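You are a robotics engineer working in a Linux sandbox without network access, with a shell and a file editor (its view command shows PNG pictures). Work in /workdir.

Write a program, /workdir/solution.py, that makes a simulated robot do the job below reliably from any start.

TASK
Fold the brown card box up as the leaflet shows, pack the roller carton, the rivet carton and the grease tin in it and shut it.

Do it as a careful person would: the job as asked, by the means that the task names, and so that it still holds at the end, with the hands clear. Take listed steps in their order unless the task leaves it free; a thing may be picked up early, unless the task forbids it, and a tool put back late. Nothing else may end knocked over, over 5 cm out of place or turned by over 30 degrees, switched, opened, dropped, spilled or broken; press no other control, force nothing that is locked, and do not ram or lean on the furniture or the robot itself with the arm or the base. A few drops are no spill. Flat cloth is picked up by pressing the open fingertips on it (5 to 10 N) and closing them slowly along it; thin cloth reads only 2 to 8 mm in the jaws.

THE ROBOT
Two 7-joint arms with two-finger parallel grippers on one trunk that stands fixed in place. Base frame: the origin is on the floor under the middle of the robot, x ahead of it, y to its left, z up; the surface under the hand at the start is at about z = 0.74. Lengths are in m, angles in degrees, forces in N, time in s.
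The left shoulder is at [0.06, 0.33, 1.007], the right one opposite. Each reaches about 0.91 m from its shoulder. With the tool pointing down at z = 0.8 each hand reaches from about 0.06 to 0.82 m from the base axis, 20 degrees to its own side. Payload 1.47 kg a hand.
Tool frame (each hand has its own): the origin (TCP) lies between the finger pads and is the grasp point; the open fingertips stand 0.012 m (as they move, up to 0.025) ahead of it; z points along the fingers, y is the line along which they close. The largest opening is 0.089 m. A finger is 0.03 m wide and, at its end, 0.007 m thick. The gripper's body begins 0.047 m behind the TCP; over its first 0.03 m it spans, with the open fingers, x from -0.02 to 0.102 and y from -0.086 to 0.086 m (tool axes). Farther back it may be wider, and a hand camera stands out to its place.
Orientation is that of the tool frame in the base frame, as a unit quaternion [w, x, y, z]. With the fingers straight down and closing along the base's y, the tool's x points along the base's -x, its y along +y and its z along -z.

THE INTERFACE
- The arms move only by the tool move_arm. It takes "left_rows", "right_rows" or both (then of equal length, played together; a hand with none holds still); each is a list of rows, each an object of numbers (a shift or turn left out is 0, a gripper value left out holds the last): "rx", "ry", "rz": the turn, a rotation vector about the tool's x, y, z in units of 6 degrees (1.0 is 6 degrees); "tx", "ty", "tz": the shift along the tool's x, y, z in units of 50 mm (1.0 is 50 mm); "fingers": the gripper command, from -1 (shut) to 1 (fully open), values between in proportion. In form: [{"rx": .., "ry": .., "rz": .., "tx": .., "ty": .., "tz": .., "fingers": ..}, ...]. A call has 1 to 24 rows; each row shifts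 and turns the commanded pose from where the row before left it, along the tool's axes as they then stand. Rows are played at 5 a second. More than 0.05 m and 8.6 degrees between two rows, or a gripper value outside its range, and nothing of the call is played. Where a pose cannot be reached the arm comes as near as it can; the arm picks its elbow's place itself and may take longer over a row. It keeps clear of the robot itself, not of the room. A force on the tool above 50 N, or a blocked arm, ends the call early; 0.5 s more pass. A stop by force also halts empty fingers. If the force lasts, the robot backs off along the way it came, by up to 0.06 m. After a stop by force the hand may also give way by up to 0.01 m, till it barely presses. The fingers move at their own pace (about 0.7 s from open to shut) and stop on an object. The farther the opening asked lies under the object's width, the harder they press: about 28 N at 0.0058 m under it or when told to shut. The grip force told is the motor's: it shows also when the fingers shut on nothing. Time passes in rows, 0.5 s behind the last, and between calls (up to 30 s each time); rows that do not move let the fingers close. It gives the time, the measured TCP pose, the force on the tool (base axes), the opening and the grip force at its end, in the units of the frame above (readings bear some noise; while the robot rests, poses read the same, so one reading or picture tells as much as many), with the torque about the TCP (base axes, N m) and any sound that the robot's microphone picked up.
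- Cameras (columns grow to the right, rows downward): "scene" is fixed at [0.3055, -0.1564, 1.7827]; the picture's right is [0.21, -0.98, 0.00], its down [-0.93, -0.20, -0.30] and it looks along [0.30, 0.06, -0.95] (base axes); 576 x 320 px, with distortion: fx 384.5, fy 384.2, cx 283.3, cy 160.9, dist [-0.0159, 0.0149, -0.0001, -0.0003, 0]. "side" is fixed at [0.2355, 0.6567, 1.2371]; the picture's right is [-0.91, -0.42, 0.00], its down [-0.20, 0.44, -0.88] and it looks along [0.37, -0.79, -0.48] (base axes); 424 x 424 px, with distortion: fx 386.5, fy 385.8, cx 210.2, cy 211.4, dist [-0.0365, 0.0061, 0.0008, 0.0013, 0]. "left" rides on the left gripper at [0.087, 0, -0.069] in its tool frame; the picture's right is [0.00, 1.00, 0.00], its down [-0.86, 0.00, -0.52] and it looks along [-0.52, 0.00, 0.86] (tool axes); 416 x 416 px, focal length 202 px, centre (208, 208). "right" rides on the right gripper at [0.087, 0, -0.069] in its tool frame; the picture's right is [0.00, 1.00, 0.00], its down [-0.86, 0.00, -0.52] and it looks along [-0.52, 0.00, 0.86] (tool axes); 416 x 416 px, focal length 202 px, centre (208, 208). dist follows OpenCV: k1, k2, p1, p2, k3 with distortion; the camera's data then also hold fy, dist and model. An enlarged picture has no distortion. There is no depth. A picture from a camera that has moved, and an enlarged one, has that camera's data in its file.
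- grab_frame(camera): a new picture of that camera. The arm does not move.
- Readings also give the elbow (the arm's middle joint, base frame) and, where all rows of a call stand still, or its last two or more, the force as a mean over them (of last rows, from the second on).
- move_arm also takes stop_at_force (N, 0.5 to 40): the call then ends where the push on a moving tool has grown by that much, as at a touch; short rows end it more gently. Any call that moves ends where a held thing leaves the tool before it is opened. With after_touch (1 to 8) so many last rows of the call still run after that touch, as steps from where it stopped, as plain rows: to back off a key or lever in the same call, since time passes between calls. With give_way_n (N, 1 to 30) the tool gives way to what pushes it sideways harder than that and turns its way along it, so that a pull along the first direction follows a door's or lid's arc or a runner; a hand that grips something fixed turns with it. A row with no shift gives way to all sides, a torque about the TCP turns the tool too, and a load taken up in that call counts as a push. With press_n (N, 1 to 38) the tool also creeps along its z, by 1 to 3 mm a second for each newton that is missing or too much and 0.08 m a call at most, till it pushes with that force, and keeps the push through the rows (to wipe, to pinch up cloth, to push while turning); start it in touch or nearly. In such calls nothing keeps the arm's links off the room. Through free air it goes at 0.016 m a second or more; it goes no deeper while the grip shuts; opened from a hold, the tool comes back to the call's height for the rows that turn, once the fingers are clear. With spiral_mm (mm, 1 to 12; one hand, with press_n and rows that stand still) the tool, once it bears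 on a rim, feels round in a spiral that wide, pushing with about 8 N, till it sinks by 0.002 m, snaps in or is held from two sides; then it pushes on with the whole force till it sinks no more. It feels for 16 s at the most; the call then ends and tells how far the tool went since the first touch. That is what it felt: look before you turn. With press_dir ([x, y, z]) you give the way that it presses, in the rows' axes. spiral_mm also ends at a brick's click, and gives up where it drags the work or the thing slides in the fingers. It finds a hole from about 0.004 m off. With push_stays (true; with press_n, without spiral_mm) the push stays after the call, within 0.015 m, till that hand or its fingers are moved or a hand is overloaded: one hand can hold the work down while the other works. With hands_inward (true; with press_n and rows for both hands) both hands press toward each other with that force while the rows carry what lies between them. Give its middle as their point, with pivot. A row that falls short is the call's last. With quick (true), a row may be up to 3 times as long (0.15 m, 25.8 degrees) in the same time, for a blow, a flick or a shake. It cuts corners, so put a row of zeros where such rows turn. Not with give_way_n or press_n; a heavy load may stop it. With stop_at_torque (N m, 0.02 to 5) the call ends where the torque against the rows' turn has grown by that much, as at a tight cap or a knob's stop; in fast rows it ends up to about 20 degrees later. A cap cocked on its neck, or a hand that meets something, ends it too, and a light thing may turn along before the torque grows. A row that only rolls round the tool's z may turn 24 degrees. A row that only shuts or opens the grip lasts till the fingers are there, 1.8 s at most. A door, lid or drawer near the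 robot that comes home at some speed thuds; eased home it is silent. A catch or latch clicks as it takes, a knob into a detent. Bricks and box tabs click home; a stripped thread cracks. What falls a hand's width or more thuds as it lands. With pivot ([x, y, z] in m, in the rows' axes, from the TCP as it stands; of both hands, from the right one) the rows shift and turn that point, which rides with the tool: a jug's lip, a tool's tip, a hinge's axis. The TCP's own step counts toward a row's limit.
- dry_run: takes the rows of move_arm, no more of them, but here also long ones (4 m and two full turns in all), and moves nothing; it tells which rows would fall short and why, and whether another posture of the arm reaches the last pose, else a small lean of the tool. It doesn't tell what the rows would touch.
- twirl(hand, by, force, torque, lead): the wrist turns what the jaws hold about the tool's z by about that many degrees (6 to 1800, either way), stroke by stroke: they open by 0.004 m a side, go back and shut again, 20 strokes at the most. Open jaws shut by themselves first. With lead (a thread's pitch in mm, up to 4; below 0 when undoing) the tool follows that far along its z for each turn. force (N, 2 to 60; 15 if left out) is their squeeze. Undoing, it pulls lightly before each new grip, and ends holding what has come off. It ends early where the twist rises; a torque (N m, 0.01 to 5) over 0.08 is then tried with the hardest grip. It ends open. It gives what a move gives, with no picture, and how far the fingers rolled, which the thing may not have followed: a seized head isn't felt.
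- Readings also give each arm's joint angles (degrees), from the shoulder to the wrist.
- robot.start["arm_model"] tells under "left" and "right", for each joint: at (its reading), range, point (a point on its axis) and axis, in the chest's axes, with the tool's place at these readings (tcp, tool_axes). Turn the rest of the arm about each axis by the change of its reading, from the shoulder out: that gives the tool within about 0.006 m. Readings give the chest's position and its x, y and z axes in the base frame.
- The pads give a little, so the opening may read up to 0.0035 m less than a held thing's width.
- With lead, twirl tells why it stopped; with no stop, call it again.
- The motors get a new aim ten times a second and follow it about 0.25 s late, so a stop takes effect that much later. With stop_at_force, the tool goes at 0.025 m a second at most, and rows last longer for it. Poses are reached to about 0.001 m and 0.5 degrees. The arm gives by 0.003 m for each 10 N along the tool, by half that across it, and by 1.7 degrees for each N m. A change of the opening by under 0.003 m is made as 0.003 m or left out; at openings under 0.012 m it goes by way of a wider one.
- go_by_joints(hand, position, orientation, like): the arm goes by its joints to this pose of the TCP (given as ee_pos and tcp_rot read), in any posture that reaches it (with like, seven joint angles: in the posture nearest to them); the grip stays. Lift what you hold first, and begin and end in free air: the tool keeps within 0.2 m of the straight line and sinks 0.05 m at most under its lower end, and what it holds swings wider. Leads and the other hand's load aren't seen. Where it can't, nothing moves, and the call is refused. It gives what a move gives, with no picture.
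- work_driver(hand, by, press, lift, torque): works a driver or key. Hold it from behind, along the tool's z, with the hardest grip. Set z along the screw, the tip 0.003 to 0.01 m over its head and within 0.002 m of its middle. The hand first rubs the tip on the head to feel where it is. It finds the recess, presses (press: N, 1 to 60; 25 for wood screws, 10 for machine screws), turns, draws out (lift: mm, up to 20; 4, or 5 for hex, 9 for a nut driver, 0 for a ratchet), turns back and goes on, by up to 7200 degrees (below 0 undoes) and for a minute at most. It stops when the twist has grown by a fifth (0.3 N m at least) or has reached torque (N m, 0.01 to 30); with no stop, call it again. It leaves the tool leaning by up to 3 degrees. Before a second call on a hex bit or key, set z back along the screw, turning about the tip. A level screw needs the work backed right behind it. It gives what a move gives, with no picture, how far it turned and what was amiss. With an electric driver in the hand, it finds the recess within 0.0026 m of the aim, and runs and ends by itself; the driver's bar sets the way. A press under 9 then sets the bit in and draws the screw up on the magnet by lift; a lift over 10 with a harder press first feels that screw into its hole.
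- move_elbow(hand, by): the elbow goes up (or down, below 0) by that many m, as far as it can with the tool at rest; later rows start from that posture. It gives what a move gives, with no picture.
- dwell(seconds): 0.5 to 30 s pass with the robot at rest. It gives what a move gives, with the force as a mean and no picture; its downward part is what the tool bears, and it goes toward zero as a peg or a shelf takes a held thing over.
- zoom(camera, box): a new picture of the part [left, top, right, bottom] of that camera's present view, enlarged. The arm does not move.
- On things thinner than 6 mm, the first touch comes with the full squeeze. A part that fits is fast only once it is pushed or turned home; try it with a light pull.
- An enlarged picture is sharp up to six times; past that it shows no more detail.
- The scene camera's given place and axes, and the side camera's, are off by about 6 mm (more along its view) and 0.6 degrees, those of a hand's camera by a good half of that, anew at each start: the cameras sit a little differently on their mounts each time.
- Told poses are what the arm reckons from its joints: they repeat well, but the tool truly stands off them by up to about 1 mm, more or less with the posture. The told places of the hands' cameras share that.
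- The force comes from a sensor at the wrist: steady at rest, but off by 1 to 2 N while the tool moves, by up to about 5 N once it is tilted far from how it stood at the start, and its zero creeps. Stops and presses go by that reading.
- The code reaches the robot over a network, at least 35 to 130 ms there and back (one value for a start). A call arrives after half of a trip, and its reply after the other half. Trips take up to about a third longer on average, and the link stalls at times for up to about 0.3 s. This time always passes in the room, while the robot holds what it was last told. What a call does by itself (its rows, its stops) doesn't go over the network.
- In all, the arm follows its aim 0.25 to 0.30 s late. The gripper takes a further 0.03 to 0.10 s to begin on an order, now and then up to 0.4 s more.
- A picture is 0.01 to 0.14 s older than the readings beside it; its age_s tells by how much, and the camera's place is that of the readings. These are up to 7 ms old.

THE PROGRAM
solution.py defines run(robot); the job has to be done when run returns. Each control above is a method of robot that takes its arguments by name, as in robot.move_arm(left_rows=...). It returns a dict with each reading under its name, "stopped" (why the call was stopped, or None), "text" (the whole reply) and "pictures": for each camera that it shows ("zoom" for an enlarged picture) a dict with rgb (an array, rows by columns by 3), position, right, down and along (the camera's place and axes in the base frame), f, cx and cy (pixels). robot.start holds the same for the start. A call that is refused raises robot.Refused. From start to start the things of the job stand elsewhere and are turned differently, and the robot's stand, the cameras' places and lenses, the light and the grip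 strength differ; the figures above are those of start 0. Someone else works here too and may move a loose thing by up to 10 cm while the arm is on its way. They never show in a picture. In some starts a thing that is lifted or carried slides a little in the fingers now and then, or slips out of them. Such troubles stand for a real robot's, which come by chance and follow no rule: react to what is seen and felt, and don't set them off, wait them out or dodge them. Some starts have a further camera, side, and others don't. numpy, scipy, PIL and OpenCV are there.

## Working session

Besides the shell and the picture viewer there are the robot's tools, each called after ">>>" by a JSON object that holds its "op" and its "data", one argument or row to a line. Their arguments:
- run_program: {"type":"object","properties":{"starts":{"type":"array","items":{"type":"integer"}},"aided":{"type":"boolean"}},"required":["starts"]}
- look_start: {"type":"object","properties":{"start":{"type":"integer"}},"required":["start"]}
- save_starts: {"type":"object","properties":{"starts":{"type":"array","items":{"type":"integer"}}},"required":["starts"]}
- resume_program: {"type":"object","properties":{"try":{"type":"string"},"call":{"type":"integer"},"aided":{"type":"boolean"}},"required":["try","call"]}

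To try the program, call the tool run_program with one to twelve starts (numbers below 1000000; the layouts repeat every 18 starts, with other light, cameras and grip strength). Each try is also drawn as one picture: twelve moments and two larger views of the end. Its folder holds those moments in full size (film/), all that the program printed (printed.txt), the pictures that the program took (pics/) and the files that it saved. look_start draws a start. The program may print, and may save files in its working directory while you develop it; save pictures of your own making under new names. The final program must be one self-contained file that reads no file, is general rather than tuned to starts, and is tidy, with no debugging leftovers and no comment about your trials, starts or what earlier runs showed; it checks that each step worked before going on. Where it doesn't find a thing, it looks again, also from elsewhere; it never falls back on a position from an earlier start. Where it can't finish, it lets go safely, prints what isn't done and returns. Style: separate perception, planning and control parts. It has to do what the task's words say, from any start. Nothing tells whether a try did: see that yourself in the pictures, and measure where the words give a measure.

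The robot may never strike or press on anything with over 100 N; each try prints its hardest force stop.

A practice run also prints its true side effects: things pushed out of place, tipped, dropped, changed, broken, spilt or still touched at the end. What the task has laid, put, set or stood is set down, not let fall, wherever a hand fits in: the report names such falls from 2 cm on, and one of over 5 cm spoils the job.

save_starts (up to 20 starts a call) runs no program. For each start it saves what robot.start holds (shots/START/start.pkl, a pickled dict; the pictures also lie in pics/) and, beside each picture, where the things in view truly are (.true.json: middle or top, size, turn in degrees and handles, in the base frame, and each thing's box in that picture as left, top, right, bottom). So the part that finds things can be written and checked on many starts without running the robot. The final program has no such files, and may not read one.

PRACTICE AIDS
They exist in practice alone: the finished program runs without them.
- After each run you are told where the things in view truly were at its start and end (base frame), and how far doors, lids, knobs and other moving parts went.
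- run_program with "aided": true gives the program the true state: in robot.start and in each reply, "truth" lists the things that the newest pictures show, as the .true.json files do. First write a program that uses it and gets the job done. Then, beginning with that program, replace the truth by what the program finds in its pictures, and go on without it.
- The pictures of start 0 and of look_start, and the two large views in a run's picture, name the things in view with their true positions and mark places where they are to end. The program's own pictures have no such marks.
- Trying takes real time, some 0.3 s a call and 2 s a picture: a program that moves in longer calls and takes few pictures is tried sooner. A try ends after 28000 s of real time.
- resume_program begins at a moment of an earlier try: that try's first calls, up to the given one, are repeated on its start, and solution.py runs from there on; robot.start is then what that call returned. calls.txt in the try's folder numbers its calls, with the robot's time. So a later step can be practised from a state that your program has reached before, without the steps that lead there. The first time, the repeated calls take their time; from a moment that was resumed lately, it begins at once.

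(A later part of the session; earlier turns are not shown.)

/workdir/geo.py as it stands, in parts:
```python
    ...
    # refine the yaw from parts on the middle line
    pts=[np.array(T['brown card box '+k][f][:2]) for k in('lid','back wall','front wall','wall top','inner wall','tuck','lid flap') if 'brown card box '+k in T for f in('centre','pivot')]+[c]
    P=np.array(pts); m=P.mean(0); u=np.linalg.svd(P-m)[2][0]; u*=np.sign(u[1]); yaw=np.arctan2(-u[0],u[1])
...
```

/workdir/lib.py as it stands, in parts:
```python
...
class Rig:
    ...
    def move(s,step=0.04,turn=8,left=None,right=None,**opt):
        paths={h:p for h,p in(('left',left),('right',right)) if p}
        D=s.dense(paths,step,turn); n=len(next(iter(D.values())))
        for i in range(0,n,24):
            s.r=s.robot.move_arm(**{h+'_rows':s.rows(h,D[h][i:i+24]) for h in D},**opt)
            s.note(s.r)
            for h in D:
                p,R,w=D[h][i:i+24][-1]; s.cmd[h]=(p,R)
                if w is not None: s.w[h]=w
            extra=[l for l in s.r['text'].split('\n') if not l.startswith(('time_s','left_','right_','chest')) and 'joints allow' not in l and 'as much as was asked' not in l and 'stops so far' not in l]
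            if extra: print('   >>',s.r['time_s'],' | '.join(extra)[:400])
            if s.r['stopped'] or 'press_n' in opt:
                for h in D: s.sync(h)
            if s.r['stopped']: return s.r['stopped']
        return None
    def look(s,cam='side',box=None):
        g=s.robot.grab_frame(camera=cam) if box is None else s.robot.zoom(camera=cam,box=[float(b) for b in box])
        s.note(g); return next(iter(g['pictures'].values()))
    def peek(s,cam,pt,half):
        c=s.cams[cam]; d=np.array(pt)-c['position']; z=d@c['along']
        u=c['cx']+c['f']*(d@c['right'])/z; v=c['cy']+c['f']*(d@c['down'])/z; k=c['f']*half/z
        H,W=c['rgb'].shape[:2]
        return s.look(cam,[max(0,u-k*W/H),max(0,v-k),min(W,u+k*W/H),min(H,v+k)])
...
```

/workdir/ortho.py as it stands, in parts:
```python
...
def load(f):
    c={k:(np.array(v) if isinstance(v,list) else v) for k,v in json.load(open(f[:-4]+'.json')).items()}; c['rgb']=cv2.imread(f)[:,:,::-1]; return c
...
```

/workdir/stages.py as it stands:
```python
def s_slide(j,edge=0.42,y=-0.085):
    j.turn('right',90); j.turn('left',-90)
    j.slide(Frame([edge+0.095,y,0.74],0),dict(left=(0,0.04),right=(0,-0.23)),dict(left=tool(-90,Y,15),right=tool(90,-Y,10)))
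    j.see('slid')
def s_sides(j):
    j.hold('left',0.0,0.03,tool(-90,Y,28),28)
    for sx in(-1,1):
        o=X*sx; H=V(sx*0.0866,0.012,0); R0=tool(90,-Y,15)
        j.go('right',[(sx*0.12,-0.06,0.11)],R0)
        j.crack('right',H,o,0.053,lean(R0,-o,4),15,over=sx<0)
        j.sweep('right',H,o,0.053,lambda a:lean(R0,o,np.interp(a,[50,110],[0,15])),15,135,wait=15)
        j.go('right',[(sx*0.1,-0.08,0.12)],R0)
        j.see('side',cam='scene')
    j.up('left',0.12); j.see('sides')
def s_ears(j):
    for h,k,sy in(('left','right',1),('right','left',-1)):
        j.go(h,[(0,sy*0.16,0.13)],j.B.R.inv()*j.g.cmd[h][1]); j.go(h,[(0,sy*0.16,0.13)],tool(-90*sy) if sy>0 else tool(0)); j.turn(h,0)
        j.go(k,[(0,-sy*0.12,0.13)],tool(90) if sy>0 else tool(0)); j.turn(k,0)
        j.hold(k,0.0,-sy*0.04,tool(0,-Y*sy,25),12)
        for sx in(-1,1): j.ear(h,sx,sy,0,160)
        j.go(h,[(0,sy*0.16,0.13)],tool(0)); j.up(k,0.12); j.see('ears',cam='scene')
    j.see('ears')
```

>>> {"op": "run_program", "data": {
  "starts": [0],
  "aided": true
}}

```text
start 0: the program ran to its end; ended at 82 s after 69 calls; force stops 0; side effects: none; picture: runs/016_start0/film.png
truly, at the start (base frame, m): brown card box middle [0.591, -0.059, 0.741], turned -176.0 degrees; roller carton middle [0.48, 0.193, 0.75], turned 129.0 degrees; brown card box inside top [0.591, -0.061, 0.743], turned -176.0 degrees; rivet carton middle [0.772, 0.164, 0.748], turned 171.0 degrees; grease tin middle [0.692, -0.465, 0.748], turned -8.0 degrees; brown card box right back ear middle [0.487, -0.185, 0.741], turned to 0.0 degrees (shut 90.0, open 0.0); brown card box right front ear middle [0.469, 0.05, 0.741], turned to -0.0 degrees (shut 90.0, open 0.0); brown card box inner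 wall middle [0.577, 0.118, 0.741], turned to -0.0 degrees (shut 90.0, open 0.0); brown card box right side middle [0.478, -0.068, 0.741], turned to 0.0 degrees (shut 90.0, open 0.0); brown card box wall top middle [0.58, 0.089, 0.741], turned to -0.0 degrees (shut 90.0, open 0.0); brown card box front wall middle [0.582, 0.059, 0.741], turned to -0.0 degrees (shut 90.0, open 0.0); brown card box right lid wing middle [0.506, -0.301, 0.741], turned to 0.0 degrees (shut 90.0, open 0.0); brown card box back wall middle [0.599, -0.177, 0.741], turned to -0.0 degrees (shut 90.0, open 0.0); brown card box lid middle [0.608, -0.29, 0.741], turned to 0.0 degrees (shut 90.0, open 0.0); brown card box left front ear middle [0.695, 0.066, 0.741], turned to -0.0 degrees (shut 90.0, open 0.0); brown card box left back ear middle [0.712, -0.168, 0.741], turned to 0.0 degrees (shut 90.0, open 0.0)
truly, at the end (base frame, m): brown card box middle [0.59, -0.06, 0.741], turned -176.0 degrees; roller carton middle [0.48, 0.193, 0.75], turned 129.0 degrees; brown card box inside top [0.59, -0.062, 0.743], turned -176.0 degrees; rivet carton middle [0.772, 0.164, 0.748], turned 171.0 degrees; grease tin middle [0.692, -0.465, 0.748], turned -8.0 degrees; leaflet middle [0.832, -0.14, 0.887], turned -90.0 degrees; brown card box left side middle [0.703, -0.051, 0.742], turned to 0.0 degrees (shut 90.0, open 0.0); brown card box left back ear middle [0.712, -0.169, 0.742], turned to 0.1 degrees (shut 90.0, open 0.0); brown card box back wall middle [0.599, -0.178, 0.741], turned to 0.0 degrees (shut 90.0, open 0.0); brown card box inner wall middle [0.577, 0.117, 0.742], turned to -0.0 degrees (shut 90.0, open 0.0); brown card box left front ear middle [0.694, 0.066, 0.742], turned to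 0.0 degrees (shut 90.0, open 0.0); brown card box left lid wing middle [0.71, -0.286, 0.742], turned to 0.0 degrees (shut 90.0, open 0.0); brown card box wall top middle [0.579, 0.088, 0.742], turned to 0.0 degrees (shut 90.0, open 0.0); brown card box front wall middle [0.581, 0.058, 0.742], turned to 0.1 degrees (shut 90.0, open 0.0); brown card box lid middle [0.608, -0.29, 0.741], turned to -0.0 degrees (shut 90.0, open 0.0); brown card box right side middle [0.477, -0.068, 0.742], turned to 0.0 degrees (shut 90.0, open 0.0)
truly, parts that move: brown card box right back ear turns from 90 (shut) to 0 (open) degrees: 0 at the start, 0 to 0 on the way, 0 at the end; brown card box right front ear turns from 90 (shut) to 0 (open) degrees: -0 at the start, -0.1 to -0 on the way, 0 at the end; brown card box inner wall turns from 90 (shut) to 0 (open) degrees: -0 at the start, -0 to -0 on the way, -0 at the end; brown card box right side turns from 90 (shut) to 0 (open) degrees: 0 at the start, 0 to 0 on the way, 0 at the end; brown card box wall top turns from 90 (shut) to 0 (open) degrees: -0 at the start, -0 to 0.1 on the way, 0 at the end; brown card box front wall turns from 90 (shut) to 0 (open) degrees: -0 at the start, -0 to 0.1 on the way, 0.1 at the end; brown card box right lid wing turns from 90 (shut) to 0 (open) degrees: 0 at the start, 0 to 0.1 on the way, 0 at the end; brown card box back wall turns from 90 (shut) to 0 (open) degrees: -0 at the start, -0.1 to 0.1 on the way, 0 at the end
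left elbow [0.2741, 0.2421, 1.1939] [-0.0007  0.0001 -0.0006]
left elbow [0.2059, 0.2439, 1.2522] [ 0.0003  0.0001 -0.0002]
left elbow [0.2862, 0.2478, 1.183] [0.0002 0.0001 0.0004]
right elbow [0.302, -0.4261, 1.152] [0.0005 0.0001 0.0001]
right elbow [0.2071, -0.4531, 1.2339] [ 0.0003 -0.0005  0.0002]
right elbow [0.3451, -0.3553, 1.0899] [0.0002 0.0005 0.0012]
```

```bash
cd /workdir && cat > fitc.py <<'E'
import pickle,numpy as np
from scipy.spatial.transform import Rotation as Rot
from scipy.optimize import nnls
np.set_printoptions(precision=2,suppress=True,linewidth=200)
L,M=pickle.load(open('runs/016_start0/comp.pkl','rb'))
def axes(m,q):
    R=Rot.identity(); t=np.zeros(3); A=[];O=[]
    for a,o,q0,qi in zip(m['axis'],m['point'],m['at'],q):
        a=R.apply(a); o=R.apply(o)+t; A.append(a);O.append(o)
        D=Rot.from_rotvec(a*np.radians(qi-q0)); R=D*R; t=D.apply(t-o)+o
    return np.array(A),np.array(O)+[0,0,1.007],R.apply(m['tcp'])+t+[0,0,1.007]
rows=[];rhs=[]
for l in L:
    A,O,p=axes(M[l['h']],l['q']); J=np.cross(A,l['p']-O); tau=J@l['F']+A@l['T']
    rows.append(np.vstack([(J*tau[:,None]).T,0.2*(A*tau[:,None]).T])); rhs.append(np.r_[l['d'],0.2*l['dr']])
c,_=nnls(np.vstack(rows),np.concatenate(rhs)); print('k',1/np.maximum(c,1e-9))
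for l,r,b in zip(L,rows,rhs):
    u=l['u'];B=np.array([u,np.cross([0,0,1],u),[0,0,1]])
    print(l['h'][0],'F',B@l['F'],'d',B@l['d']*1000,'err',B@(r@c-b)[:3]*1000,'rot %.1f'%np.degrees(np.linalg.norm(l['dr'])))
for l in L[::7]:
    A,O,p=axes(M[l['h']],l['q']); J=np.cross(A,l['p']-O); u=l['u'];B=np.array([u,np.cross([0,0,1],u),[0,0,1]])
    print((B@(J.T*c)@J@B.T*1000).ravel(),p-l['p'])
E
python3 fitc.py | awk 'NR<=16 || NR>36'
```

```text
k [1.16e+03 5.42e+02 5.95e+02 1.36e+03 9.58e+01 1.00e+09 1.34e+02]
l F [ 2.   -0.82  7.1 ] d [-0.89 -0.12  5.1 ] err [-1.5  -0.51  0.15] rot 0.3
l F [ 3.41  0.14 14.6 ] d [-2.75 -0.14 10.6 ] err [-2.37  0.71  0.49] rot 0.8
l F [ 0.61 -0.55 16.1 ] d [-4.5   0.02 12.5 ] err [-1.94 -0.05  1.05] rot 1.0
l F [-3.97  0.69 14.  ] d [-6.36 -0.   12.6 ] err [-0.44  1.21  1.21] rot 1.3
l F [ 1.16 -2.6  16.1 ] d [-4.47 -2.84 12.5 ] err [-1.78  0.59  0.67] rot 1.1
l F [ 0.59  2.33 16.1 ] d [-4.5   3.02 12.4 ] err [-1.94 -0.01  1.16] rot 1.1
l F [-2.69 -0.49  5.8 ] d [-2.64  0.05  5.4 ] err [-0.36 -0.34  0.61] rot 0.7
l F [ 2.72 -0.13 10.4 ] d [-1.14  0.09  5.9 ] err [-1.62 -0.22 -1.15] rot 0.3
l F [ 7.49 -0.12 21.8 ] d [-3.05  0.15 11.8 ] err [-2.22 -0.29 -2.47] rot 0.5
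l F [ 3.69 -0.34 23.  ] d [-4.91  0.12 13.7 ] err [-1.86 -0.42 -2.36] rot 0.7
l F [ 0.66 -0.28 21.4 ] d [-6.91  0.12 13.7 ] err [-0.19 -0.37 -2.16] rot 1.0
l F [ 3.38 -3.52 22.9 ] d [-4.97 -2.8  13.7 ] err [-1.86 -0.08 -2.32] rot 0.8
l F [ 3.58  3.66 22.6 ] d [-5.    3.06 13.7 ] err [-1.66 -0.22 -2.54] rot 0.9
l F [-2.05  0.21  8.  ] d [-3.05  0.15  5.9 ] err [-0.27 -0.02 -0.75] rot 0.6
l F [ 2.85 -1.27  8.  ] d [-0.22  0.23  5.5 ] err [-2.31 -1.34  0.18] rot 0.3
r F [2.09 0.54 8.4 ] d [-0.89 -0.12  5.3 ] err [-1.54 -0.33  1.2 ] rot 0.2
r F [ 1.15  0.87 13.8 ] d [-2.79 -0.15 11.1 ] err [-1.65 -0.35  0.34] rot 0.6
r F [-1.74 -0.14 15.  ] d [-4.67 -0.09 13.1 ] err [-0.64 -1.39  0.48] rot 0.9
r F [-5.15  0.41 13.8 ] d [-5.56  0.06 13.2 ] err [-0.08 -0.43  0.4 ] rot 1.1
r F [-0.62 -1.48 15.4 ] d [-3.65 -2.91 13.1 ] err [-1.28 -0.54  0.47] rot 0.9
r F [ 2.04  3.74 17.  ] d [-3.72  2.9  13.1 ] err [-1.9  -0.5   0.35] rot 0.6
r F [-0.72  0.36  8.2 ] d [-1.91 -0.03  5.4 ] err [-0.97 -0.26  1.85] rot 0.5
[ 0.25 -0.01 -0.42 -0.01  1.07  0.02 -0.42  0.02  0.88] [-0.  0. -0.]
[ 0.28  0.01 -0.34  0.01  0.81 -0.   -0.34 -0.    0.55] [ 0.  0. -0.]
[ 0.23 -0.01 -0.4  -0.01  1.14  0.03 -0.4   0.03  0.87] [ 0.  0. -0.]
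[ 0.2  -0.04 -0.26 -0.04  0.86 -0.14 -0.26 -0.14  0.52] [ 0. -0. -0.]
[ 0.25 -0.08 -0.21 -0.08  0.74 -0.03 -0.21 -0.03  0.27] [ 0.  0. -0.]
[ 0.19 -0.12 -0.33 -0.12  1.16 -0.1  -0.33 -0.1   0.87] [-0.  0. -0.]
```

```bash
cd /workdir
mkdir -p old && mv lib.py stages.py exp.py old/ && cat > ctl.py <<'E'
import numpy as np, cv2
from scipy.spatial.transform import Rotation as Rot

TABLE_Z = 0.74
X, Y, Z = np.eye(3)
DOWN = Rot.from_matrix(np.diag([-1., 1, -1]))
SHOULDER = {'left': np.array([0.06, 0.33, 1.007]), 'right': np.array([0.06, -0.33, 1.007])}
SIGN = {'left': 1, 'right': -1}
OTHER = {'left': 'right', 'right': 'left'}
OPEN = 88.9
FINGERS = np.array([(a * x, b * y, z) for x, y, z in ((12.5, 6, 0), (15.5, 6, -4), (8, 12.5, -8)) for a in (1, -1) for b in (1, -1)])


class Trouble(Exception):
    pass


def vec(*a):
    return np.array(a, float)


def unit(a):
    return a / np.linalg.norm(a)


def sind(a):
    return np.sin(np.radians(a))


def cosd(a):
    return np.cos(np.radians(a))


def wrap(a, period=360):
    return (a + period / 2) % period - period / 2


def yawed(deg):
    return Rot.from_euler('z', deg, degrees=True)


def leant(R, way, deg):
    return Rot.from_rotvec(np.cross(Z, way) * np.radians(deg)) * R


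def tool(yaw, way=X, deg=0):
    return leant(yawed(yaw) * DOWN, way, deg)


def tip_ahead(width):
    swing = 35.465 - (OPEN - width) / 2
    return np.sqrt(55 ** 2 - swing ** 2) - 29.9


def lowest(R):
    return R.apply(FINGERS)[:, 2].min()


class Frame:
    def __init__(self, x, y, yaw):
        self.origin, self.yaw, self.R = vec(x, y, TABLE_Z), yaw, yawed(yaw)

    def world(self, p):
        return self.origin + self.R.apply(np.asarray(p, float)) / 1000

    def local(self, p):
        return self.R.inv().apply(p - self.origin) * 1000

    def pose(self, tip, R, width=0.0, across=0.0):
        return self.world(np.asarray(tip, float) - R.apply([0, across, tip_ahead(width)])), self.R * R, width


class Arms:
    def __init__(self, robot):
        self.robot, self.reading, self.aim = robot, robot.start, {}
        self.elbow_y = 0
        for hand in SHOULDER:
            self.sync(hand)

    def pose(self, hand):
        w, x, y, z = self.reading[hand + '_tcp_rot']
        return np.array(self.reading[hand + '_ee_pos']), Rot.from_quat([x, y, z, w])

    def sync(self, hand):
        self.aim[hand] = self.pose(hand)

    def force(self, hand):
        return np.array(self.reading[hand + '_contact_force'])

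    def width(self, hand):
        return self.reading[hand + '_grip_width'] * 1000

    def tip(self, hand, across=0.0):
        p, R = self.pose(hand)
        return p + R.apply([0, across, tip_ahead(self.width(hand))]) / 1000

    def give(self, hand, force):
        out = SHOULDER[hand] - self.pose(hand)[0]
        reach = np.hypot(*out[:2])
        u = vec(*out[:2], 0) / reach
        axes = np.array([u, np.cross(Z, u), Z])
        soft = np.array([[0.42, 0, -0.29], [0, 1.75 * reach, 0], [-0.29, 0, 1.27 * reach]]) / 1000
        return axes.T @ soft @ axes @ force

    def _rows(self, hand, poses):
        (p0, R0), rows = self.aim[hand], []
        for p, R, width in poses:
            shift, turn = R0.inv().apply(p - p0) / 0.05, np.degrees((R0.inv() * R).as_rotvec()) / 6
            row = dict(zip(('tx', 'ty', 'tz', 'rx', 'ry', 'rz'), map(float, (*shift, *turn))))
            if width is not None:
                row['fingers'] = float(np.clip(2 * width / OPEN - 1, -1, 1))
            rows.append(row)
            p0, R0 = p, R
        return rows

    def _divide(self, paths, step, turn):
        at, out = {h: self.aim[h] for h in paths}, {h: [] for h in paths}
        for i in range(max(map(len, paths.values()))):
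            to = {h: path[min(i, len(path) - 1)] for h, path in paths.items()}
            spin = {h: (at[h][1].inv() * to[h][1]).as_rotvec() for h in paths}
            n = max(max(np.linalg.norm(to[h][0] - at[h][0]) * 1000 / step, np.degrees(np.linalg.norm(spin[h])) / turn) for h in paths)
            n = max(1, int(np.ceil(n - 1e-6)))
            for h in paths:
                p, R = at[h]
                out[h] += [(p + (to[h][0] - p) * k / n, R * Rot.from_rotvec(spin[h] * k / n), to[h][2]) for k in range(1, n + 1)]
                at[h] = to[h][:2]
        return out

    def move(self, paths, step=40, turn=8, **options):
        paths = self._divide(paths, step, turn)
        for i in range(0, len(next(iter(paths.values()))), 24):
            part = {h: path[i:i + 24] for h, path in paths.items()}
            self.reading = self.robot.move_arm(**{h + '_rows': self._rows(h, part[h]) for h in part}, **options)
            dev_note(self)
            for h in part:
                self.aim[h] = part[h][-1][:2]
                if self.reading['stopped'] or 'press_n' in options:
                    self.sync(h)
            if self.reading['stopped']:
                return self.reading['stopped']
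        return None

    def shift(self, hand, by, width=None, **options):
        p, R = self.aim[hand]
        return self.move({hand: [(p + by, R, width)]}, **options)

    def wait(self, seconds):
        self.reading = self.robot.dwell(seconds=seconds)
        dev_note(self)

    def roll_to(self, hand, R):
        p, R0 = self.aim[hand]
        x = R0.inv().apply(R.apply(X))
        roll, joint = np.degrees(np.arctan2(x[1], x[0])), self.reading[hand + '_joint angles'][6]
        roll = min((roll, roll - 360, roll + 360), key=lambda r: abs(joint - SIGN[hand] * r))
        if abs(roll) > 30:
            n = int(np.ceil(abs(roll) / 23))
            self.move({hand: [(p, R0 * yawed(roll * k / n), None) for k in range(1, n + 1)]}, turn=24)
E
cat > dev.py <<'E'
np.set_printoptions(precision=1, suppress=True, linewidth=200)
TRUTH = {}
def dev_truth(r):
    t = r.get('truth')
    if t is None: return
    if isinstance(t, dict): t = t.get('things', [])
    for x in t: TRUTH[x['name'].replace('brown card box ', '')] = dict(x, t=r.get('time_s'))
    TRUTH['seen'] = [x['name'].replace('brown card box ', '') for x in t]
def dev_note(a):
    r = a.reading; dev_truth(r)
    extra = [l for l in r['text'].split('\n') if not l.startswith(('time_s', 'left_', 'right_', 'chest')) and not any(k in l for k in ('joints allow', 'as much as was asked', 'stops so far', 'hardest press'))]
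    if extra: print('   >>', r['time_s'], ' | '.join(extra)[:200])
    e = r['right_elbow']
    if e[1] < min(a.elbow_y - 0.02, -0.44): a.elbow_y = e[1]; print('   elbow', r['time_s'], e)
SHORT = {'right side': 'near', 'left side': 'far', 'right front ear': 'nfe', 'left front ear': 'ffe', 'right back ear': 'nbe', 'left back ear': 'fbe', 'front wall': 'fw', 'wall top': 'wt', 'inner wall': 'iw', 'back wall': 'bw', 'lid': 'lid', 'lid flap': 'flap', 'right lid wing': 'nw', 'left lid wing': 'fwing'}
def dev_state():
    b = TRUTH.get('brown card box')
    if b is None: return ''
    return 'box %.0f %.0f %.0f y%.0f t%d ' % (*(np.array(b['centre']) * 1000 - [0, 0, 740]), wrap(b['yaw'] + 180), b['tilt']) + ' '.join('%s%.0f' % (SHORT[k], TRUTH[k]['now']) for k in SHORT if k in TRUTH['seen'] and abs(TRUTH[k]['now']) > 1.5)
def dev_log(j, tag, *hands):
    print('%5.1f' % j.arms.reading['time_s'], tag, *['%s %s F%s' % (h[0], j.box.local(j.arms.tip(h)), j.box.R.inv().apply(j.arms.force(h))) for h in hands], dev_state())
def dev_frame():
    b = TRUTH['brown card box']; return Frame(b['centre'][0], b['centre'][1], wrap(b['yaw'] + 180))
def dev_peek(j, cam='side', at=(0, -60, 30), half=0.24):
    if not hasattr(j, 'cams'): j.cams = {}
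    if cam not in j.cams:
        g = j.robot.grab_frame(camera=cam); dev_truth(g); j.cams[cam] = g['pictures'][cam]
    c = j.cams[cam]; d = dev_frame().world(at) - c['position']; z = d @ c['along']
    u = c['cx'] + c['f'] * (d @ c['right']) / z; v = c['cy'] + c['f'] * (d @ c['down']) / z; k = c['f'] * half / z
    H, W = c['rgb'].shape[:2]
    dev_truth(j.robot.zoom(camera=cam, box=[float(a) for a in (max(0, u - k * W / H), max(0, v - k), min(W, u + k * W / H), min(H, v + k))]))
E
cat > skills.py <<'E'
class Job:
    def __init__(self, robot):
        self.robot, self.arms = robot, Arms(robot)
        dev_truth(robot.start); dev_peek(self); self.locate()

    def locate(self):
        self.box = dev_frame()

    def go(self, hand, tips, R, width=0.0, across=0.0, **options):
        return self.arms.move({hand: [self.box.pose(p, R, width, across) for p in tips]}, **options)

    def at(self, hand, across=0.0):
        return self.box.local(self.arms.tip(hand, across))

    def felt(self, hand):
        return self.box.R.inv().apply(self.arms.force(hand))

    def rise(self, hand, height=110):
        gap = height - self.at(hand)[2]
        if gap > 2:
            self.arms.shift(hand, Z * gap / 1000)

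    def hover(self, hand, x, y, R, width=0.0, across=0.0, height=110):
        self.rise(hand, height)
        self.arms.roll_to(hand, self.box.R * R)
        self.go(hand, [(x, y, height)], R, width, across)

    def park(self, hand, y=200):
        self.rise(hand, 130)
        self.arms.move({hand: [(self.box.pose((0, y * SIGN[hand], 150), DOWN)[0], self.arms.aim[hand][1], None)]})

    def touch_down(self, hand, x, y, R, z, width=0.0, across=0.0):
        z -= lowest(R)
        self.go(hand, [(x, y, z + 9)], R, width, across)
        if not self.go(hand, [(x, y, z - 9)], R, width, across, stop_at_force=2.5, step=2):
            raise Trouble('felt nothing under the %s hand' % hand)

    def bear(self, hand, force):
        offset = self.arms.give(hand, self.box.R.apply(force))
        self.arms.shift(hand, -offset * min(1, 0.0185 / np.linalg.norm(offset)), step=5)

    def hold(self, hand, x, y, R, down, against=(0, 0)):
        self.hover(hand, x, y, R)
        self.touch_down(hand, x, y, R, 3)
        self.bear(hand, vec(*against, down)); dev_log(self, 'hold', hand); self.locate()

    def let_go(self, hand):
        p, R = self.arms.pose(hand)
        self.arms.move({hand: [(p + Z * 0.002, self.arms.aim[hand][1], None)]}, step=8)
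        self.rise(hand)

    def lift_edge(self, hand, hinge, out, radius, R, push, overhang, stages=(0, 20, 40, 58)):
        across = 7 * np.sign(R.apply(Y) @ -out)
        start = hinge + out * (radius + 7)
        if overhang:
            depth = 14
            slope = R.apply(-Z) / R.apply(-Z)[2]
            across = 12.5 * np.sign(across)
            start = start - slope * depth
            self.go(hand, [start + slope * 40 + out * 3, start], R, 0, across)
        else:
            self.touch_down(hand, *start[:2], R, 0, 0, across)
            self.bear(hand, 5 * Z + 2 * out)
        self.arms.shift(hand, self.box.R.apply(-out) * 0.007, step=3)
        spoke = lambda a: out * cosd(a) + Z * sind(a)
        def pressing(path, angle):
            way = self.arms.aim[hand][1].inv().apply(self.box.R.apply(-spoke(angle)))
            self.arms.move({hand: path}, press_n=push, press_dir=[float(a) for a in way])
        pressing([self.arms.aim[hand] + (None,)] * 4, 0); dev_log(self, ' pre', hand, OTHER[hand])
        for a0, a1 in zip(stages, stages[1:]):
            p, aim = self.arms.aim[hand]
            n = min(24, int(np.radians(a1 - a0) * radius / 1.2) + 1)
            pressing([(p + self.box.R.apply(spoke(a) - spoke(a0)) * radius / 1000, aim, None) for a in np.linspace(a0, a1, n + 1)[1:]], a0 * 1.1)
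            dev_log(self, ' lift%d' % a1, hand, OTHER[hand])
        self.arms.shift(hand, self.box.R.apply(out * 0.7 * radius + Z * 5) / 1000, step=8)
        self.arms.sync(hand); self.locate(); dev_log(self, 'lifted')

    def sweep(self, hand, hinge, out, length, lean_at, first, last, wait=0, depth=13):
        along = np.cross(out, Z)
        def pose(angle, clear=0):
            R = lean_at(angle)
            spoke, outside = out * cosd(angle) + Z * sind(angle), out * sind(angle) - Z * cosd(angle)
            shape, root = R.apply(FINGERS), hinge + 1.5 * (Z + outside)
            up = R.apply(-Z); up = unit(up - along * (up @ along))
            if up @ outside < 0:
                flank = unit(out - up * (out @ up))
                tip = root + spoke * length - up * (depth + (shape @ up).min()) - flank * (shape @ flank).min()
            else:
                tip = root + spoke * (length - depth) - shape[np.argmin(shape @ outside)]
                tip -= along * ((tip - hinge) @ along)
            tip += out * clear
            tip[2] = max(tip[2], 2 - lowest(R))
            return self.box.pose(tip, R)
        p, R, w = pose(first, 8)
        self.arms.move({hand: [(p + Z * 0.03, R, w), (p, R, w)]}, step=20)
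        self.arms.move({hand: [pose(a) for a in np.linspace(first + 8, last, int((last - first) / 7) + 1)]}, step=8)
        dev_log(self, 'swept', hand)
        if wait:
            self.arms.wait(wait)
        back = [pose(a) for a in np.linspace(last, 65, 7)[1:]] + [pose(65, 8)]
        self.arms.move({hand: back + [(back[-1][0] + Z * 0.06,) + back[-1][1:]]}, step=20)
        self.locate(); dev_log(self, 'rest')

    def drag(self, goal):
        spots = {'left': (0, 40), 'right': (0, -200)}
        R = {'left': tool(-90, Y, 15), 'right': tool(90, -Y, 5)}
        for h in spots:
            self.hover(h, *spots[h], R[h])
        for h in spots:
            self.touch_down(h, *spots[h], R[h], 3)
        z = {h: self.at(h)[2] - 6 for h in spots}
        end = Frame(*(self.box.origin + (goal.origin - self.box.origin) * 1.3)[:2], self.box.yaw + (goal.yaw - self.box.yaw) * 1.3)
        self.arms.move({h: [self.box.pose((*spots[h], z[h]), R[h])] + [end.pose((*spots[h], z[h]), R[h])] for h in spots}, step=5)
        dev_log(self, 'dragged', *spots)
        self.arms.move({h: [end.pose((*spots[h], 10), R[h]), end.pose((*spots[h], 110), R[h])] for h in spots})
        self.locate(); dev_log(self, 'up')

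    def fold_sides(self):
        hand, holder, y = 'right', 'left', -25
        R = tool(90, -Y, 10)
        self.hover(hand, 140, y - 30, R)
        self.hold(holder, 0, y, tool(-90, Y, 25), 23, (-6, 0))
        hinge = vec(86.6, y, 0)
        self.lift_edge(hand, hinge, X, 53, leant(R, -X, 3), 13, False)
        self.sweep(hand, hinge, X, 53, lambda a: R, 20, 136, wait=25)
        self.let_go(holder); self.park(holder, 130); self.locate()
        self.hover(hand, -150, y, leant(R, -X, 25))
        self.hold(holder, 0, y, tool(-90, Y, 25), 20, (3, 0))
        hinge = vec(-86.6, y, 0)
        self.lift_edge(hand, hinge, -X, 53, leant(R, -X, 25), 6, True)
        self.sweep(hand, hinge, -X, 53, lambda a: leant(R, -X, 15), 20, 136, wait=25)
        self.let_go(holder); dev_peek(self); self.locate(); dev_log(self, 'sides')
E
cat > exp.py <<'E'
def run(robot):
    j=Job(robot)
    j.drag(Frame(0.52,-0.04,0)); dev_peek(j)
    j.fold_sides()
E
cat > mk.sh <<'E'
cat ctl.py dev.py skills.py exp.py > solution.py; python3 -m py_compile solution.py
E
sh mk.sh
```

```text
(no output)
```

>>> {"op": "run_program", "data": {
  "starts": [0],
  "aided": true
}}

```text
start 0: the program crashed; ended at 102 s after 41 calls; force stops 0; side effects: none; picture: runs/017_start0/film.png
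truly, at the start (base frame, m): brown card box middle [0.591, -0.059, 0.741], turned -176.0 degrees; roller carton middle [0.48, 0.193, 0.75], turned 129.0 degrees; brown card box inside top [0.591, -0.061, 0.743], turned -176.0 degrees; rivet carton middle [0.772, 0.164, 0.748], turned 171.0 degrees; grease tin middle [0.692, -0.465, 0.748], turned -8.0 degrees; brown card box right back ear middle [0.487, -0.185, 0.741], turned to 0.0 degrees (shut 90.0, open 0.0); brown card box right front ear middle [0.469, 0.05, 0.741], turned to -0.0 degrees (shut 90.0, open 0.0); brown card box inner wall middle [0.577, 0.118, 0.741], turned to -0.0 degrees (shut 90.0, open 0.0); brown card box right side middle [0.478, -0.068, 0.741], turned to 0.0 degrees (shut 90.0, open 0.0); brown card box wall top middle [0.58, 0.089, 0.741], turned to -0.0 degrees (shut 90.0, open 0.0); brown card box front wall middle [0.582, 0.059, 0.741], turned to -0.0 degrees (shut 90.0, open 0.0); brown card box right lid wing middle [0.506, -0.301, 0.741], turned to 0.0 degrees (shut 90.0, open 0.0); brown card box back wall middle [0.599, -0.177, 0.741], turned to -0.0 degrees (shut 90.0, open 0.0); brown card box lid middle [0.608, -0.29, 0.741], turned to 0.0 degrees (shut 90.0, open 0.0); brown card box left front ear middle [0.695, 0.066, 0.741], turned to -0.0 degrees (shut 90.0, open 0.0); brown card box left back ear middle [0.712, -0.168, 0.741], turned to 0.0 degrees (shut 90.0, open 0.0)
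truly, at the end (base frame, m): brown card box middle [0.506, -0.048, 0.741], turned 179.0 degrees; roller carton middle [0.468, 0.208, 0.75], turned 114.0 degrees; brown card box inside top [0.506, -0.05, 0.743], turned 179.0 degrees; rivet carton middle [0.772, 0.164, 0.748], turned 171.0 degrees; grease tin middle [0.692, -0.465, 0.748], turned -8.0 degrees; brown card box back wall middle [0.504, -0.166, 0.741], turned to -0.0 degrees (shut 90.0, open 0.0); brown card box left side middle [0.62, -0.051, 0.742], turned to 0.9 degrees (shut 90.0, open 0.0); brown card box right side middle [0.393, -0.046, 0.742], turned to 0.0 degrees (shut 90.0, open 0.0); brown card box front wall middle [0.509, 0.07, 0.742], turned to 0.2 degrees (shut 90.0, open 0.0); brown card box left back ear middle [0.617, -0.168, 0.742], turned to 0.2 degrees (shut 90.0, open 0.0); brown card box right back ear middle [0.391, -0.163, 0.742], turned to 0.0 degrees (shut 90.0, open 0.0); brown card box wall top middle [0.51, 0.1, 0.742], turned to 0.1 degrees (shut 90.0, open 0.0); brown card box left front ear middle [0.622, 0.067, 0.742], turned to 0.0 degrees (shut 90.0, open 0.0); brown card box right front ear middle [0.396, 0.072, 0.742], turned to 0.0 degrees (shut 90.0, open 0.0); brown card box inner wall middle [0.51, 0.129, 0.742], turned to 0.0 degrees (shut 90.0, open 0.0); brown card box lid middle [0.501, -0.279, 0.741], turned to 0.0 degrees (shut 90.0, open 0.0)
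truly, parts that move: brown card box right back ear turns from 90 (shut) to 0 (open) degrees: 0 at the start, 0 to 0 on the way, 0 at the end; brown card box right front ear turns from 90 (shut) to 0 (open) degrees: -0 at the start, -0 to -0 on the way, 0 at the end; brown card box inner wall turns from 90 (shut) to 0 (open) degrees: -0 at the start, -0 to 0.1 on the way, 0 at the end; brown card box right side turns from 90 (shut) to 0 (open) degrees: 0 at the start, 0 to 0.1 on the way, 0 at the end; brown card box wall top turns from 90 (shut) to 0 (open) degrees: -0 at the start, -0 to 0.2 on the way, 0.1 at the end; brown card box front wall turns from 90 (shut) to 0 (open) degrees: -0 at the start, -0 to 0.3 on the way, 0.2 at the end; brown card box right lid wing turns from 90 (shut) to 0 (open) degrees: 0 at the start, 0 to 0.1 on the way, 0.1 at the end; brown card box back wall turns from 90 (shut) to 0 (open) degrees: -0 at the start, -0 to -0 on the way, -0 at the end
 24.3 dragged l [-82.4  69.4   6.5] F[ 2.9 -1.1  6.8] r [-103.8 -169.6    3.8] F[ 3.2 -1.3  8.7] box 535 -46 1 y0 t0 
 26.6 up box 534 -46 1 y0 t0 
 34.4 hold l [  0.  -25.3   8.9] F[-5.8  0.  23.2] box 534 -46 1 y0 t0 
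 41.4  pre r [138.9 -26.2   2.4] F[4.6 0.1 4.2] l [ -0.  -25.3   9.5] F[-1.3  0.6  3.2] box 528 -46 1 y-1 t0 
 45.2  lift20 r [ 74.9 -25.4  15.2] F[ 0.1  1.  -0.4] l [  0.4 -25.    9.4] F[-0.9  0.7  2.9] box 508 -46 1 y-1 t0 
 49.1  lift40 r [ 47.9 -31.   18.1] F[ 19.3  -1.1 -11.7] l [ -8.2 -31.6  13.5] F[-19.5   1.6  12.1] box 506 -48 1 y-1 t0 
 52.5  lift58 r [ 32.1 -34.6  19.9] F[ 34.8  -1.5 -16.6] l [-17.3 -36.4  15.3] F[-35.5   2.9  17.2] box 506 -48 1 y-1 t0 
 54.2 lifted box 506 -48 1 y-1 t0 
 60.7 swept r [ 72.1 -28.3  36.6] F[22.7 -1.4 -4.6] box 500 -51 1 y-1 t0 
 88.9 rest box 506 -48 1 y-1 t0 
Traceback (most recent call last):
  File "solution.py", line 325, in run
    j.fold_sides()
    ~~~~~~~~~~~~^^
  File "solution.py", line 317, in fold_sides
    self.hold(holder, 0, y, tool(-90, Y, 25), 20, (3, 0))
    ~~~~~~~~~^^^^^^^^^^^^^^^^^^^^^^^^^^^^^^^^^^^^^^^^^^^^
  File "solution.py", line 233, in hold
    self.touch_down(hand, x, y, R, 3)
    ~~~~~~~~~~~~~~~^^^^^^^^^^^^^^^^^^
  File "solution.py", line 225, in touch_down
    raise Trouble('felt nothing under the %s hand' % hand)
<run_path>.Trouble: felt nothing under the left hand
```

```bash
cd /workdir
python3 - <<'E'
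import re
s=open('/workdir/skills.py').read()
a=s.index('    def bear('); b=s.index('    def let_go(')
s=s[:a]+'''    def bear(self, hand, force):
        self.arms.shift(hand, -self.arms.give(hand, self.box.R.apply(force)), step=5)

    def hold(self, hand, x, y, R, down, against=(0, 0)):
        self.hover(hand, x, y, R)
        self.touch_down(hand, x, y, R, 3)
        self.bear(hand, vec(*against, down)); self.locate(); dev_log(self, 'hold', hand)

'''+s[b:]
a=s.index('    def lift_edge('); b=s.index('        spoke = lambda a')
s=s[:a]+'''    def reach_edge(self, hand, edge, out, R, overhang):
        across = 7 * np.sign(R.apply(Y) @ -out)
        start = edge + out * 7
        if overhang:
            slope = R.apply(-Z) / R.apply(-Z)[2]
            across = 12.5 * np.sign(across)
            start = start - slope * 14
            self.hover(hand, *(start + slope * 40)[:2], R, 0, across)
            self.go(hand, [start + slope * 40 + out * 3, start], R, 0, across)
        else:
            self.hover(hand, *start[:2], R, 0, across)
            self.touch_down(hand, *start[:2], R, 0, 0, across)

    def lift_edge(self, hand, hinge, out, radius, push, overhang, stages=(0, 20, 40, 58)):
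        if not overhang:
            self.bear(hand, 5 * Z + 2 * out)
        self.arms.shift(hand, self.box.R.apply(-out) * 0.007, step=3)
'''+s[b:]
s=s.replace("            dev_log(self, ' lift%d' % a1, hand, OTHER[hand])\n","""            self.locate(); dev_log(self, ' lift%d' % a1, hand, OTHER[hand])
            if self.felt(hand) @ spoke(a1) < 0.3 * push: raise Trouble('slipped')
""")
a=s.index('    def fold_sides(')
s=s[:a]+'''    def fold_far_side(self):
        hand, holder, y = 'right', 'left', -25
        R = tool(90, -Y, 10)
        hinge = vec(86.6, y, 0)
        self.reach_edge(hand, hinge + 53 * X, X, leant(R, -X, 3), False)
        self.hold(holder, 0, y, tool(-90, Y, 25), 28, (-8, 0))
        self.lift_edge(hand, hinge, X, 53, 14, False)
        self.sweep(hand, hinge, X, 53, lambda a: R, 20, 136, wait=25)
        self.let_go(holder); self.locate()

    def fold_near_side(self):
        hand, holder, y = 'right', 'left', -25
        R = tool(90, -Y, 10)
        hinge = vec(-86.6, y, 0)
        self.park(holder, 130)
        self.reach_edge(hand, hinge - 53 * X, -X, leant(R, -X, 25), True)
        self.hold(holder, 0, y, tool(-90, Y, 25), 22, (3, 0))
        self.lift_edge(hand, hinge, -X, 53, 6, True)
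        self.sweep(hand, hinge, -X, 53, lambda a: leant(R, -X, 15), 20, 136, wait=25)
        self.let_go(holder); dev_peek(self); self.locate(); dev_log(self, 'sides')
'''
open('/workdir/skills.py','w').write(s)
E
cat > exp.py <<'E'
def run(robot):
    j=Job(robot)
    j.drag(Frame(0.505,-0.055,0)); dev_peek(j)
    j.fold_far_side(); j.fold_near_side()
E
sh mk.sh
```

```text
(no output)
```

>>> {"op": "run_program", "data": {
  "starts": [0],
  "aided": true
}}

```text
start 0: the program ran to its end; ended at 160 s after 56 calls; force stops 0; side effects: none; picture: runs/018_start0/film.png
truly, at the start (base frame, m): brown card box middle [0.591, -0.059, 0.741], turned -176.0 degrees; roller carton middle [0.48, 0.193, 0.75], turned 129.0 degrees; brown card box inside top [0.591, -0.061, 0.743], turned -176.0 degrees; rivet carton middle [0.772, 0.164, 0.748], turned 171.0 degrees; grease tin middle [0.692, -0.465, 0.748], turned -8.0 degrees; brown card box right back ear middle [0.487, -0.185, 0.741], turned to 0.0 degrees (shut 90.0, open 0.0); brown card box right front ear middle [0.469, 0.05, 0.741], turned to -0.0 degrees (shut 90.0, open 0.0); brown card box inner wall middle [0.577, 0.118, 0.741], turned to -0.0 degrees (shut 90.0, open 0.0); brown card box right side middle [0.478, -0.068, 0.741], turned to 0.0 degrees (shut 90.0, open 0.0); brown card box wall top middle [0.58, 0.089, 0.741], turned to -0.0 degrees (shut 90.0, open 0.0); brown card box front wall middle [0.582, 0.059, 0.741], turned to -0.0 degrees (shut 90.0, open 0.0); brown card box right lid wing middle [0.506, -0.301, 0.741], turned to 0.0 degrees (shut 90.0, open 0.0); brown card box back wall middle [0.599, -0.177, 0.741], turned to -0.0 degrees (shut 90.0, open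 0.0); brown card box lid middle [0.608, -0.29, 0.741], turned to 0.0 degrees (shut 90.0, open 0.0); brown card box left front ear middle [0.695, 0.066, 0.741], turned to -0.0 degrees (shut 90.0, open 0.0); brown card box left back ear middle [0.712, -0.168, 0.741], turned to 0.0 degrees (shut 90.0, open 0.0)
truly, at the end (base frame, m): brown card box middle [0.517, -0.059, 0.741], turned -179.0 degrees; roller carton middle [0.48, 0.193, 0.75], turned 129.0 degrees; brown card box inside top [0.517, -0.061, 0.743], turned -179.0 degrees; rivet carton middle [0.772, 0.164, 0.748], turned 171.0 degrees; grease tin middle [0.692, -0.465, 0.748], turned -8.0 degrees; brown card box right side middle [0.426, -0.061, 0.768], turned to 80.0 degrees (shut 90.0, open 0.0); brown card box right back ear middle [0.428, -0.178, 0.768], turned to -0.6 degrees (shut 90.0, open 0.0); brown card box left side middle [0.609, -0.057, 0.768], turned to 77.6 degrees (shut 90.0, open 0.0); brown card box back wall middle [0.519, -0.177, 0.741], turned to 0.0 degrees (shut 90.0, open 0.0); brown card box left back ear middle [0.611, -0.175, 0.767], turned to 0.1 degrees (shut 90.0, open 0.0); brown card box right front ear middle [0.423, 0.057, 0.768], turned to -0.6 degrees (shut 90.0, open 0.0); brown card box front wall middle [0.515, 0.059, 0.742], turned to 0.0 degrees (shut 90.0, open 0.0); brown card box left front ear middle [0.607, 0.06, 0.767], turned to 0.0 degrees (shut 90.0, open 0.0); brown card box wall top middle [0.514, 0.089, 0.742], turned to -0.0 degrees (shut 90.0, open 0.0); brown card box inner wall middle [0.513, 0.119, 0.742], turned to -0.0 degrees (shut 90.0, open 0.0); brown card box right lid wing middle [0.419, -0.296, 0.742], turned to 0.1 degrees (shut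 90.0, open 0.0)
truly, parts that move: brown card box right back ear turns from 90 (shut) to 0 (open) degrees: 0 at the start, -0.6 to 0.1 on the way, -0.6 at the end; brown card box right front ear turns from 90 (shut) to 0 (open) degrees: -0 at the start, -0.6 to -0 on the way, -0.6 at the end; brown card box inner wall turns from 90 (shut) to 0 (open) degrees: -0 at the start, -0 to -0 on the way, -0 at the end; brown card box right side turns from 90 (shut) to 0 (open) degrees: 0 at the start, 0 to 134.5 on the way, 80 at the end; brown card box wall top turns from 90 (shut) to 0 (open) degrees: -0 at the start, -0 to -0 on the way, -0 at the end; brown card box front wall turns from 90 (shut) to 0 (open) degrees: -0 at the start, -0 to -0 on the way, 0 at the end; brown card box right lid wing turns from 90 (shut) to 0 (open) degrees: 0 at the start, 0 to 0.2 on the way, 0.1 at the end; brown card box back wall turns from 90 (shut) to 0 (open) degrees: -0 at the start, -0 to 0.1 on the way, 0 at the end
 25.1 dragged l [-103.9   52.1    6.5] F[2.7 1.3 8. ] r [-124.8 -187.2    3.8] F[ 3.3 -0.9  7. ] box 518 -59 1 y1 t0 
 27.4 up box 516 -60 1 y1 t0 
 38.7 hold l [ -1.  -25.7   9. ] F[-7.7 -1.3 26.9] box 516 -60 1 y1 t0 
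 42.4  pre r [144.3 -26.2   2.8] F[13.4  2.7 -0.2] l [ -0.9 -25.7   9. ] F[-7.9 -1.1 27.4] box 516 -60 1 y1 t0 
 46.3  lift20 r [140.8 -26.3  20.5] F[12.5  2.1 -0.2] l [ -1.  -25.7   9. ] F[-8.  -1.1 27.5] box 516 -60 1 y1 t0 far20
 50.1  lift40 r [127.8 -26.5  38.6] F[11.2  1.2  5.7] l [ -1.1 -25.7   9. ] F[-7.8 -1.5 27. ] box 516 -60 1 y1 t0 far44
 53.6  lift58 r [112.8 -26.   49.4] F[8.7 0.4 9.8] l [ -1.1 -25.7   9. ] F[-7.7 -1.3 26.8] box 516 -60 1 y1 t0 far65
 55.3 lifted box 516 -60 1 y1 t0 far30
 61.2 swept r [ 66.5 -26.1  34.2] F[3.8 0.4 0.4] box 516 -60 1 y1 t0 far130
 90.2 rest box 516 -60 1 y1 t0 far78
107.3 hold l [ -1.1 -24.3   8.7] F[-0.8  2.1 23.1] box 517 -59 1 y1 t0 far78
110.0  pre r [-146.   -23.   -20.2] F[-5.9  1.6 -0.3] l [ -1.  -24.3   8.7] F[-0.5  1.7 22.9] box 517 -59 1 y1 t0 far78
113.8  lift20 r [-143.3  -23.5   -4.1] F[-6.1  1.1 -3.3] l [ -0.5 -24.6   8.8] F[ 0.3  1.2 22.1] box 517 -59 1 y1 t0 near18 far78
117.7  lift40 r [-134.3  -24.    13. ] F[-6.1  0.3 -1. ] l [ -0.3 -24.7   8.9] F[ 1.   0.9 21.7] box 517 -59 1 y1 t0 near38 far78
121.1  lift58 r [-119.6  -23.2   21.8] F[-4.7  1.   0.1] l [ -1.2 -24.7   8.9] F[ 1.1  0.9 21.8] box 518 -59 1 y1 t0 near59 far78
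122.8 lifted box 518 -59 1 y1 t0 near27 far78
129.2 swept r [-66.4 -24.5  30.4] F[-5.  -0.1  1.2] box 518 -59 1 y1 t0 near134 far78
157.5 rest box 518 -59 1 y1 t0 near80 far78
159.9 sides box 517 -59 1 y1 t0 near80 far78
```

```bash
cd /workdir && cat >> skills.py <<'E'

    def fold_ear(self, hand, sx, sy, R, last=148, side=82, z=18, r=38):
        root, shape = vec(sx * (86.6 + z * cosd(side)), sy * 88.3, z), R.apply(FINGERS)
        def tip(a, clear=0):
            spoke, outside = vec(-sx * sind(a), sy * cosd(a), 0), vec(sx * cosd(a), sy * sind(a), 0)
            return root + spoke * r + outside * (1.5 + clear - (shape @ outside).min()) + Z * r * sind(a) * cosd(side)
        self.hover(hand, *tip(0, 16)[:2], R, height=85)
        self.go(hand, [tip(0, 16)], R, step=20)
        self.go(hand, [tip(a) for a in np.linspace(0, last, 18)], R, step=15); dev_log(self, 'ear', hand)
        self.go(hand, [tip(a) for a in np.linspace(last, 75, 7)[1:]] + [tip(75, 8), tip(75, 8) + Z * 65], R, step=20); dev_log(self, 'rest')

    def fold_ears(self, hand):
        sy, holder = SIGN[hand], OTHER[hand]
        self.park(hand, 160)
        self.hold(holder, 0, -sy * 45, tool(90 * sy, -Y * sy, 22), 14)
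        for sx in (1, -1):
            self.fold_ear(hand, sx, sy, tool(-90 * sy))
        self.park(hand, 160); self.let_go(holder); self.locate()

    def raise_front(self):
        hand, holder = 'left', 'right'
        R = tool(0)
        hinge = vec(0, 91.7, 0)
        self.park(holder, 130)
        self.reach_edge(hand, vec(0, 201, 0), Y, leant(R, -Y, 3), False)
        self.hold(holder, 0, -35, tool(90, -Y, 25), 24, (0, -5))
        self.lift_edge(hand, hinge, Y, 109, 8, False, (0, 13, 26, 39, 52))
        dev_peek(self, at=(0, 60, 30), half=0.15); dev_log(self, 'raised', hand)
E
cat > exp.py <<'E'
def run(robot):
    j=Job(robot)
    j.fold_ears('left'); dev_peek(j); j.fold_ears('right'); dev_peek(j); j.raise_front()
E
sh mk.sh
```

```text
(no output)
```

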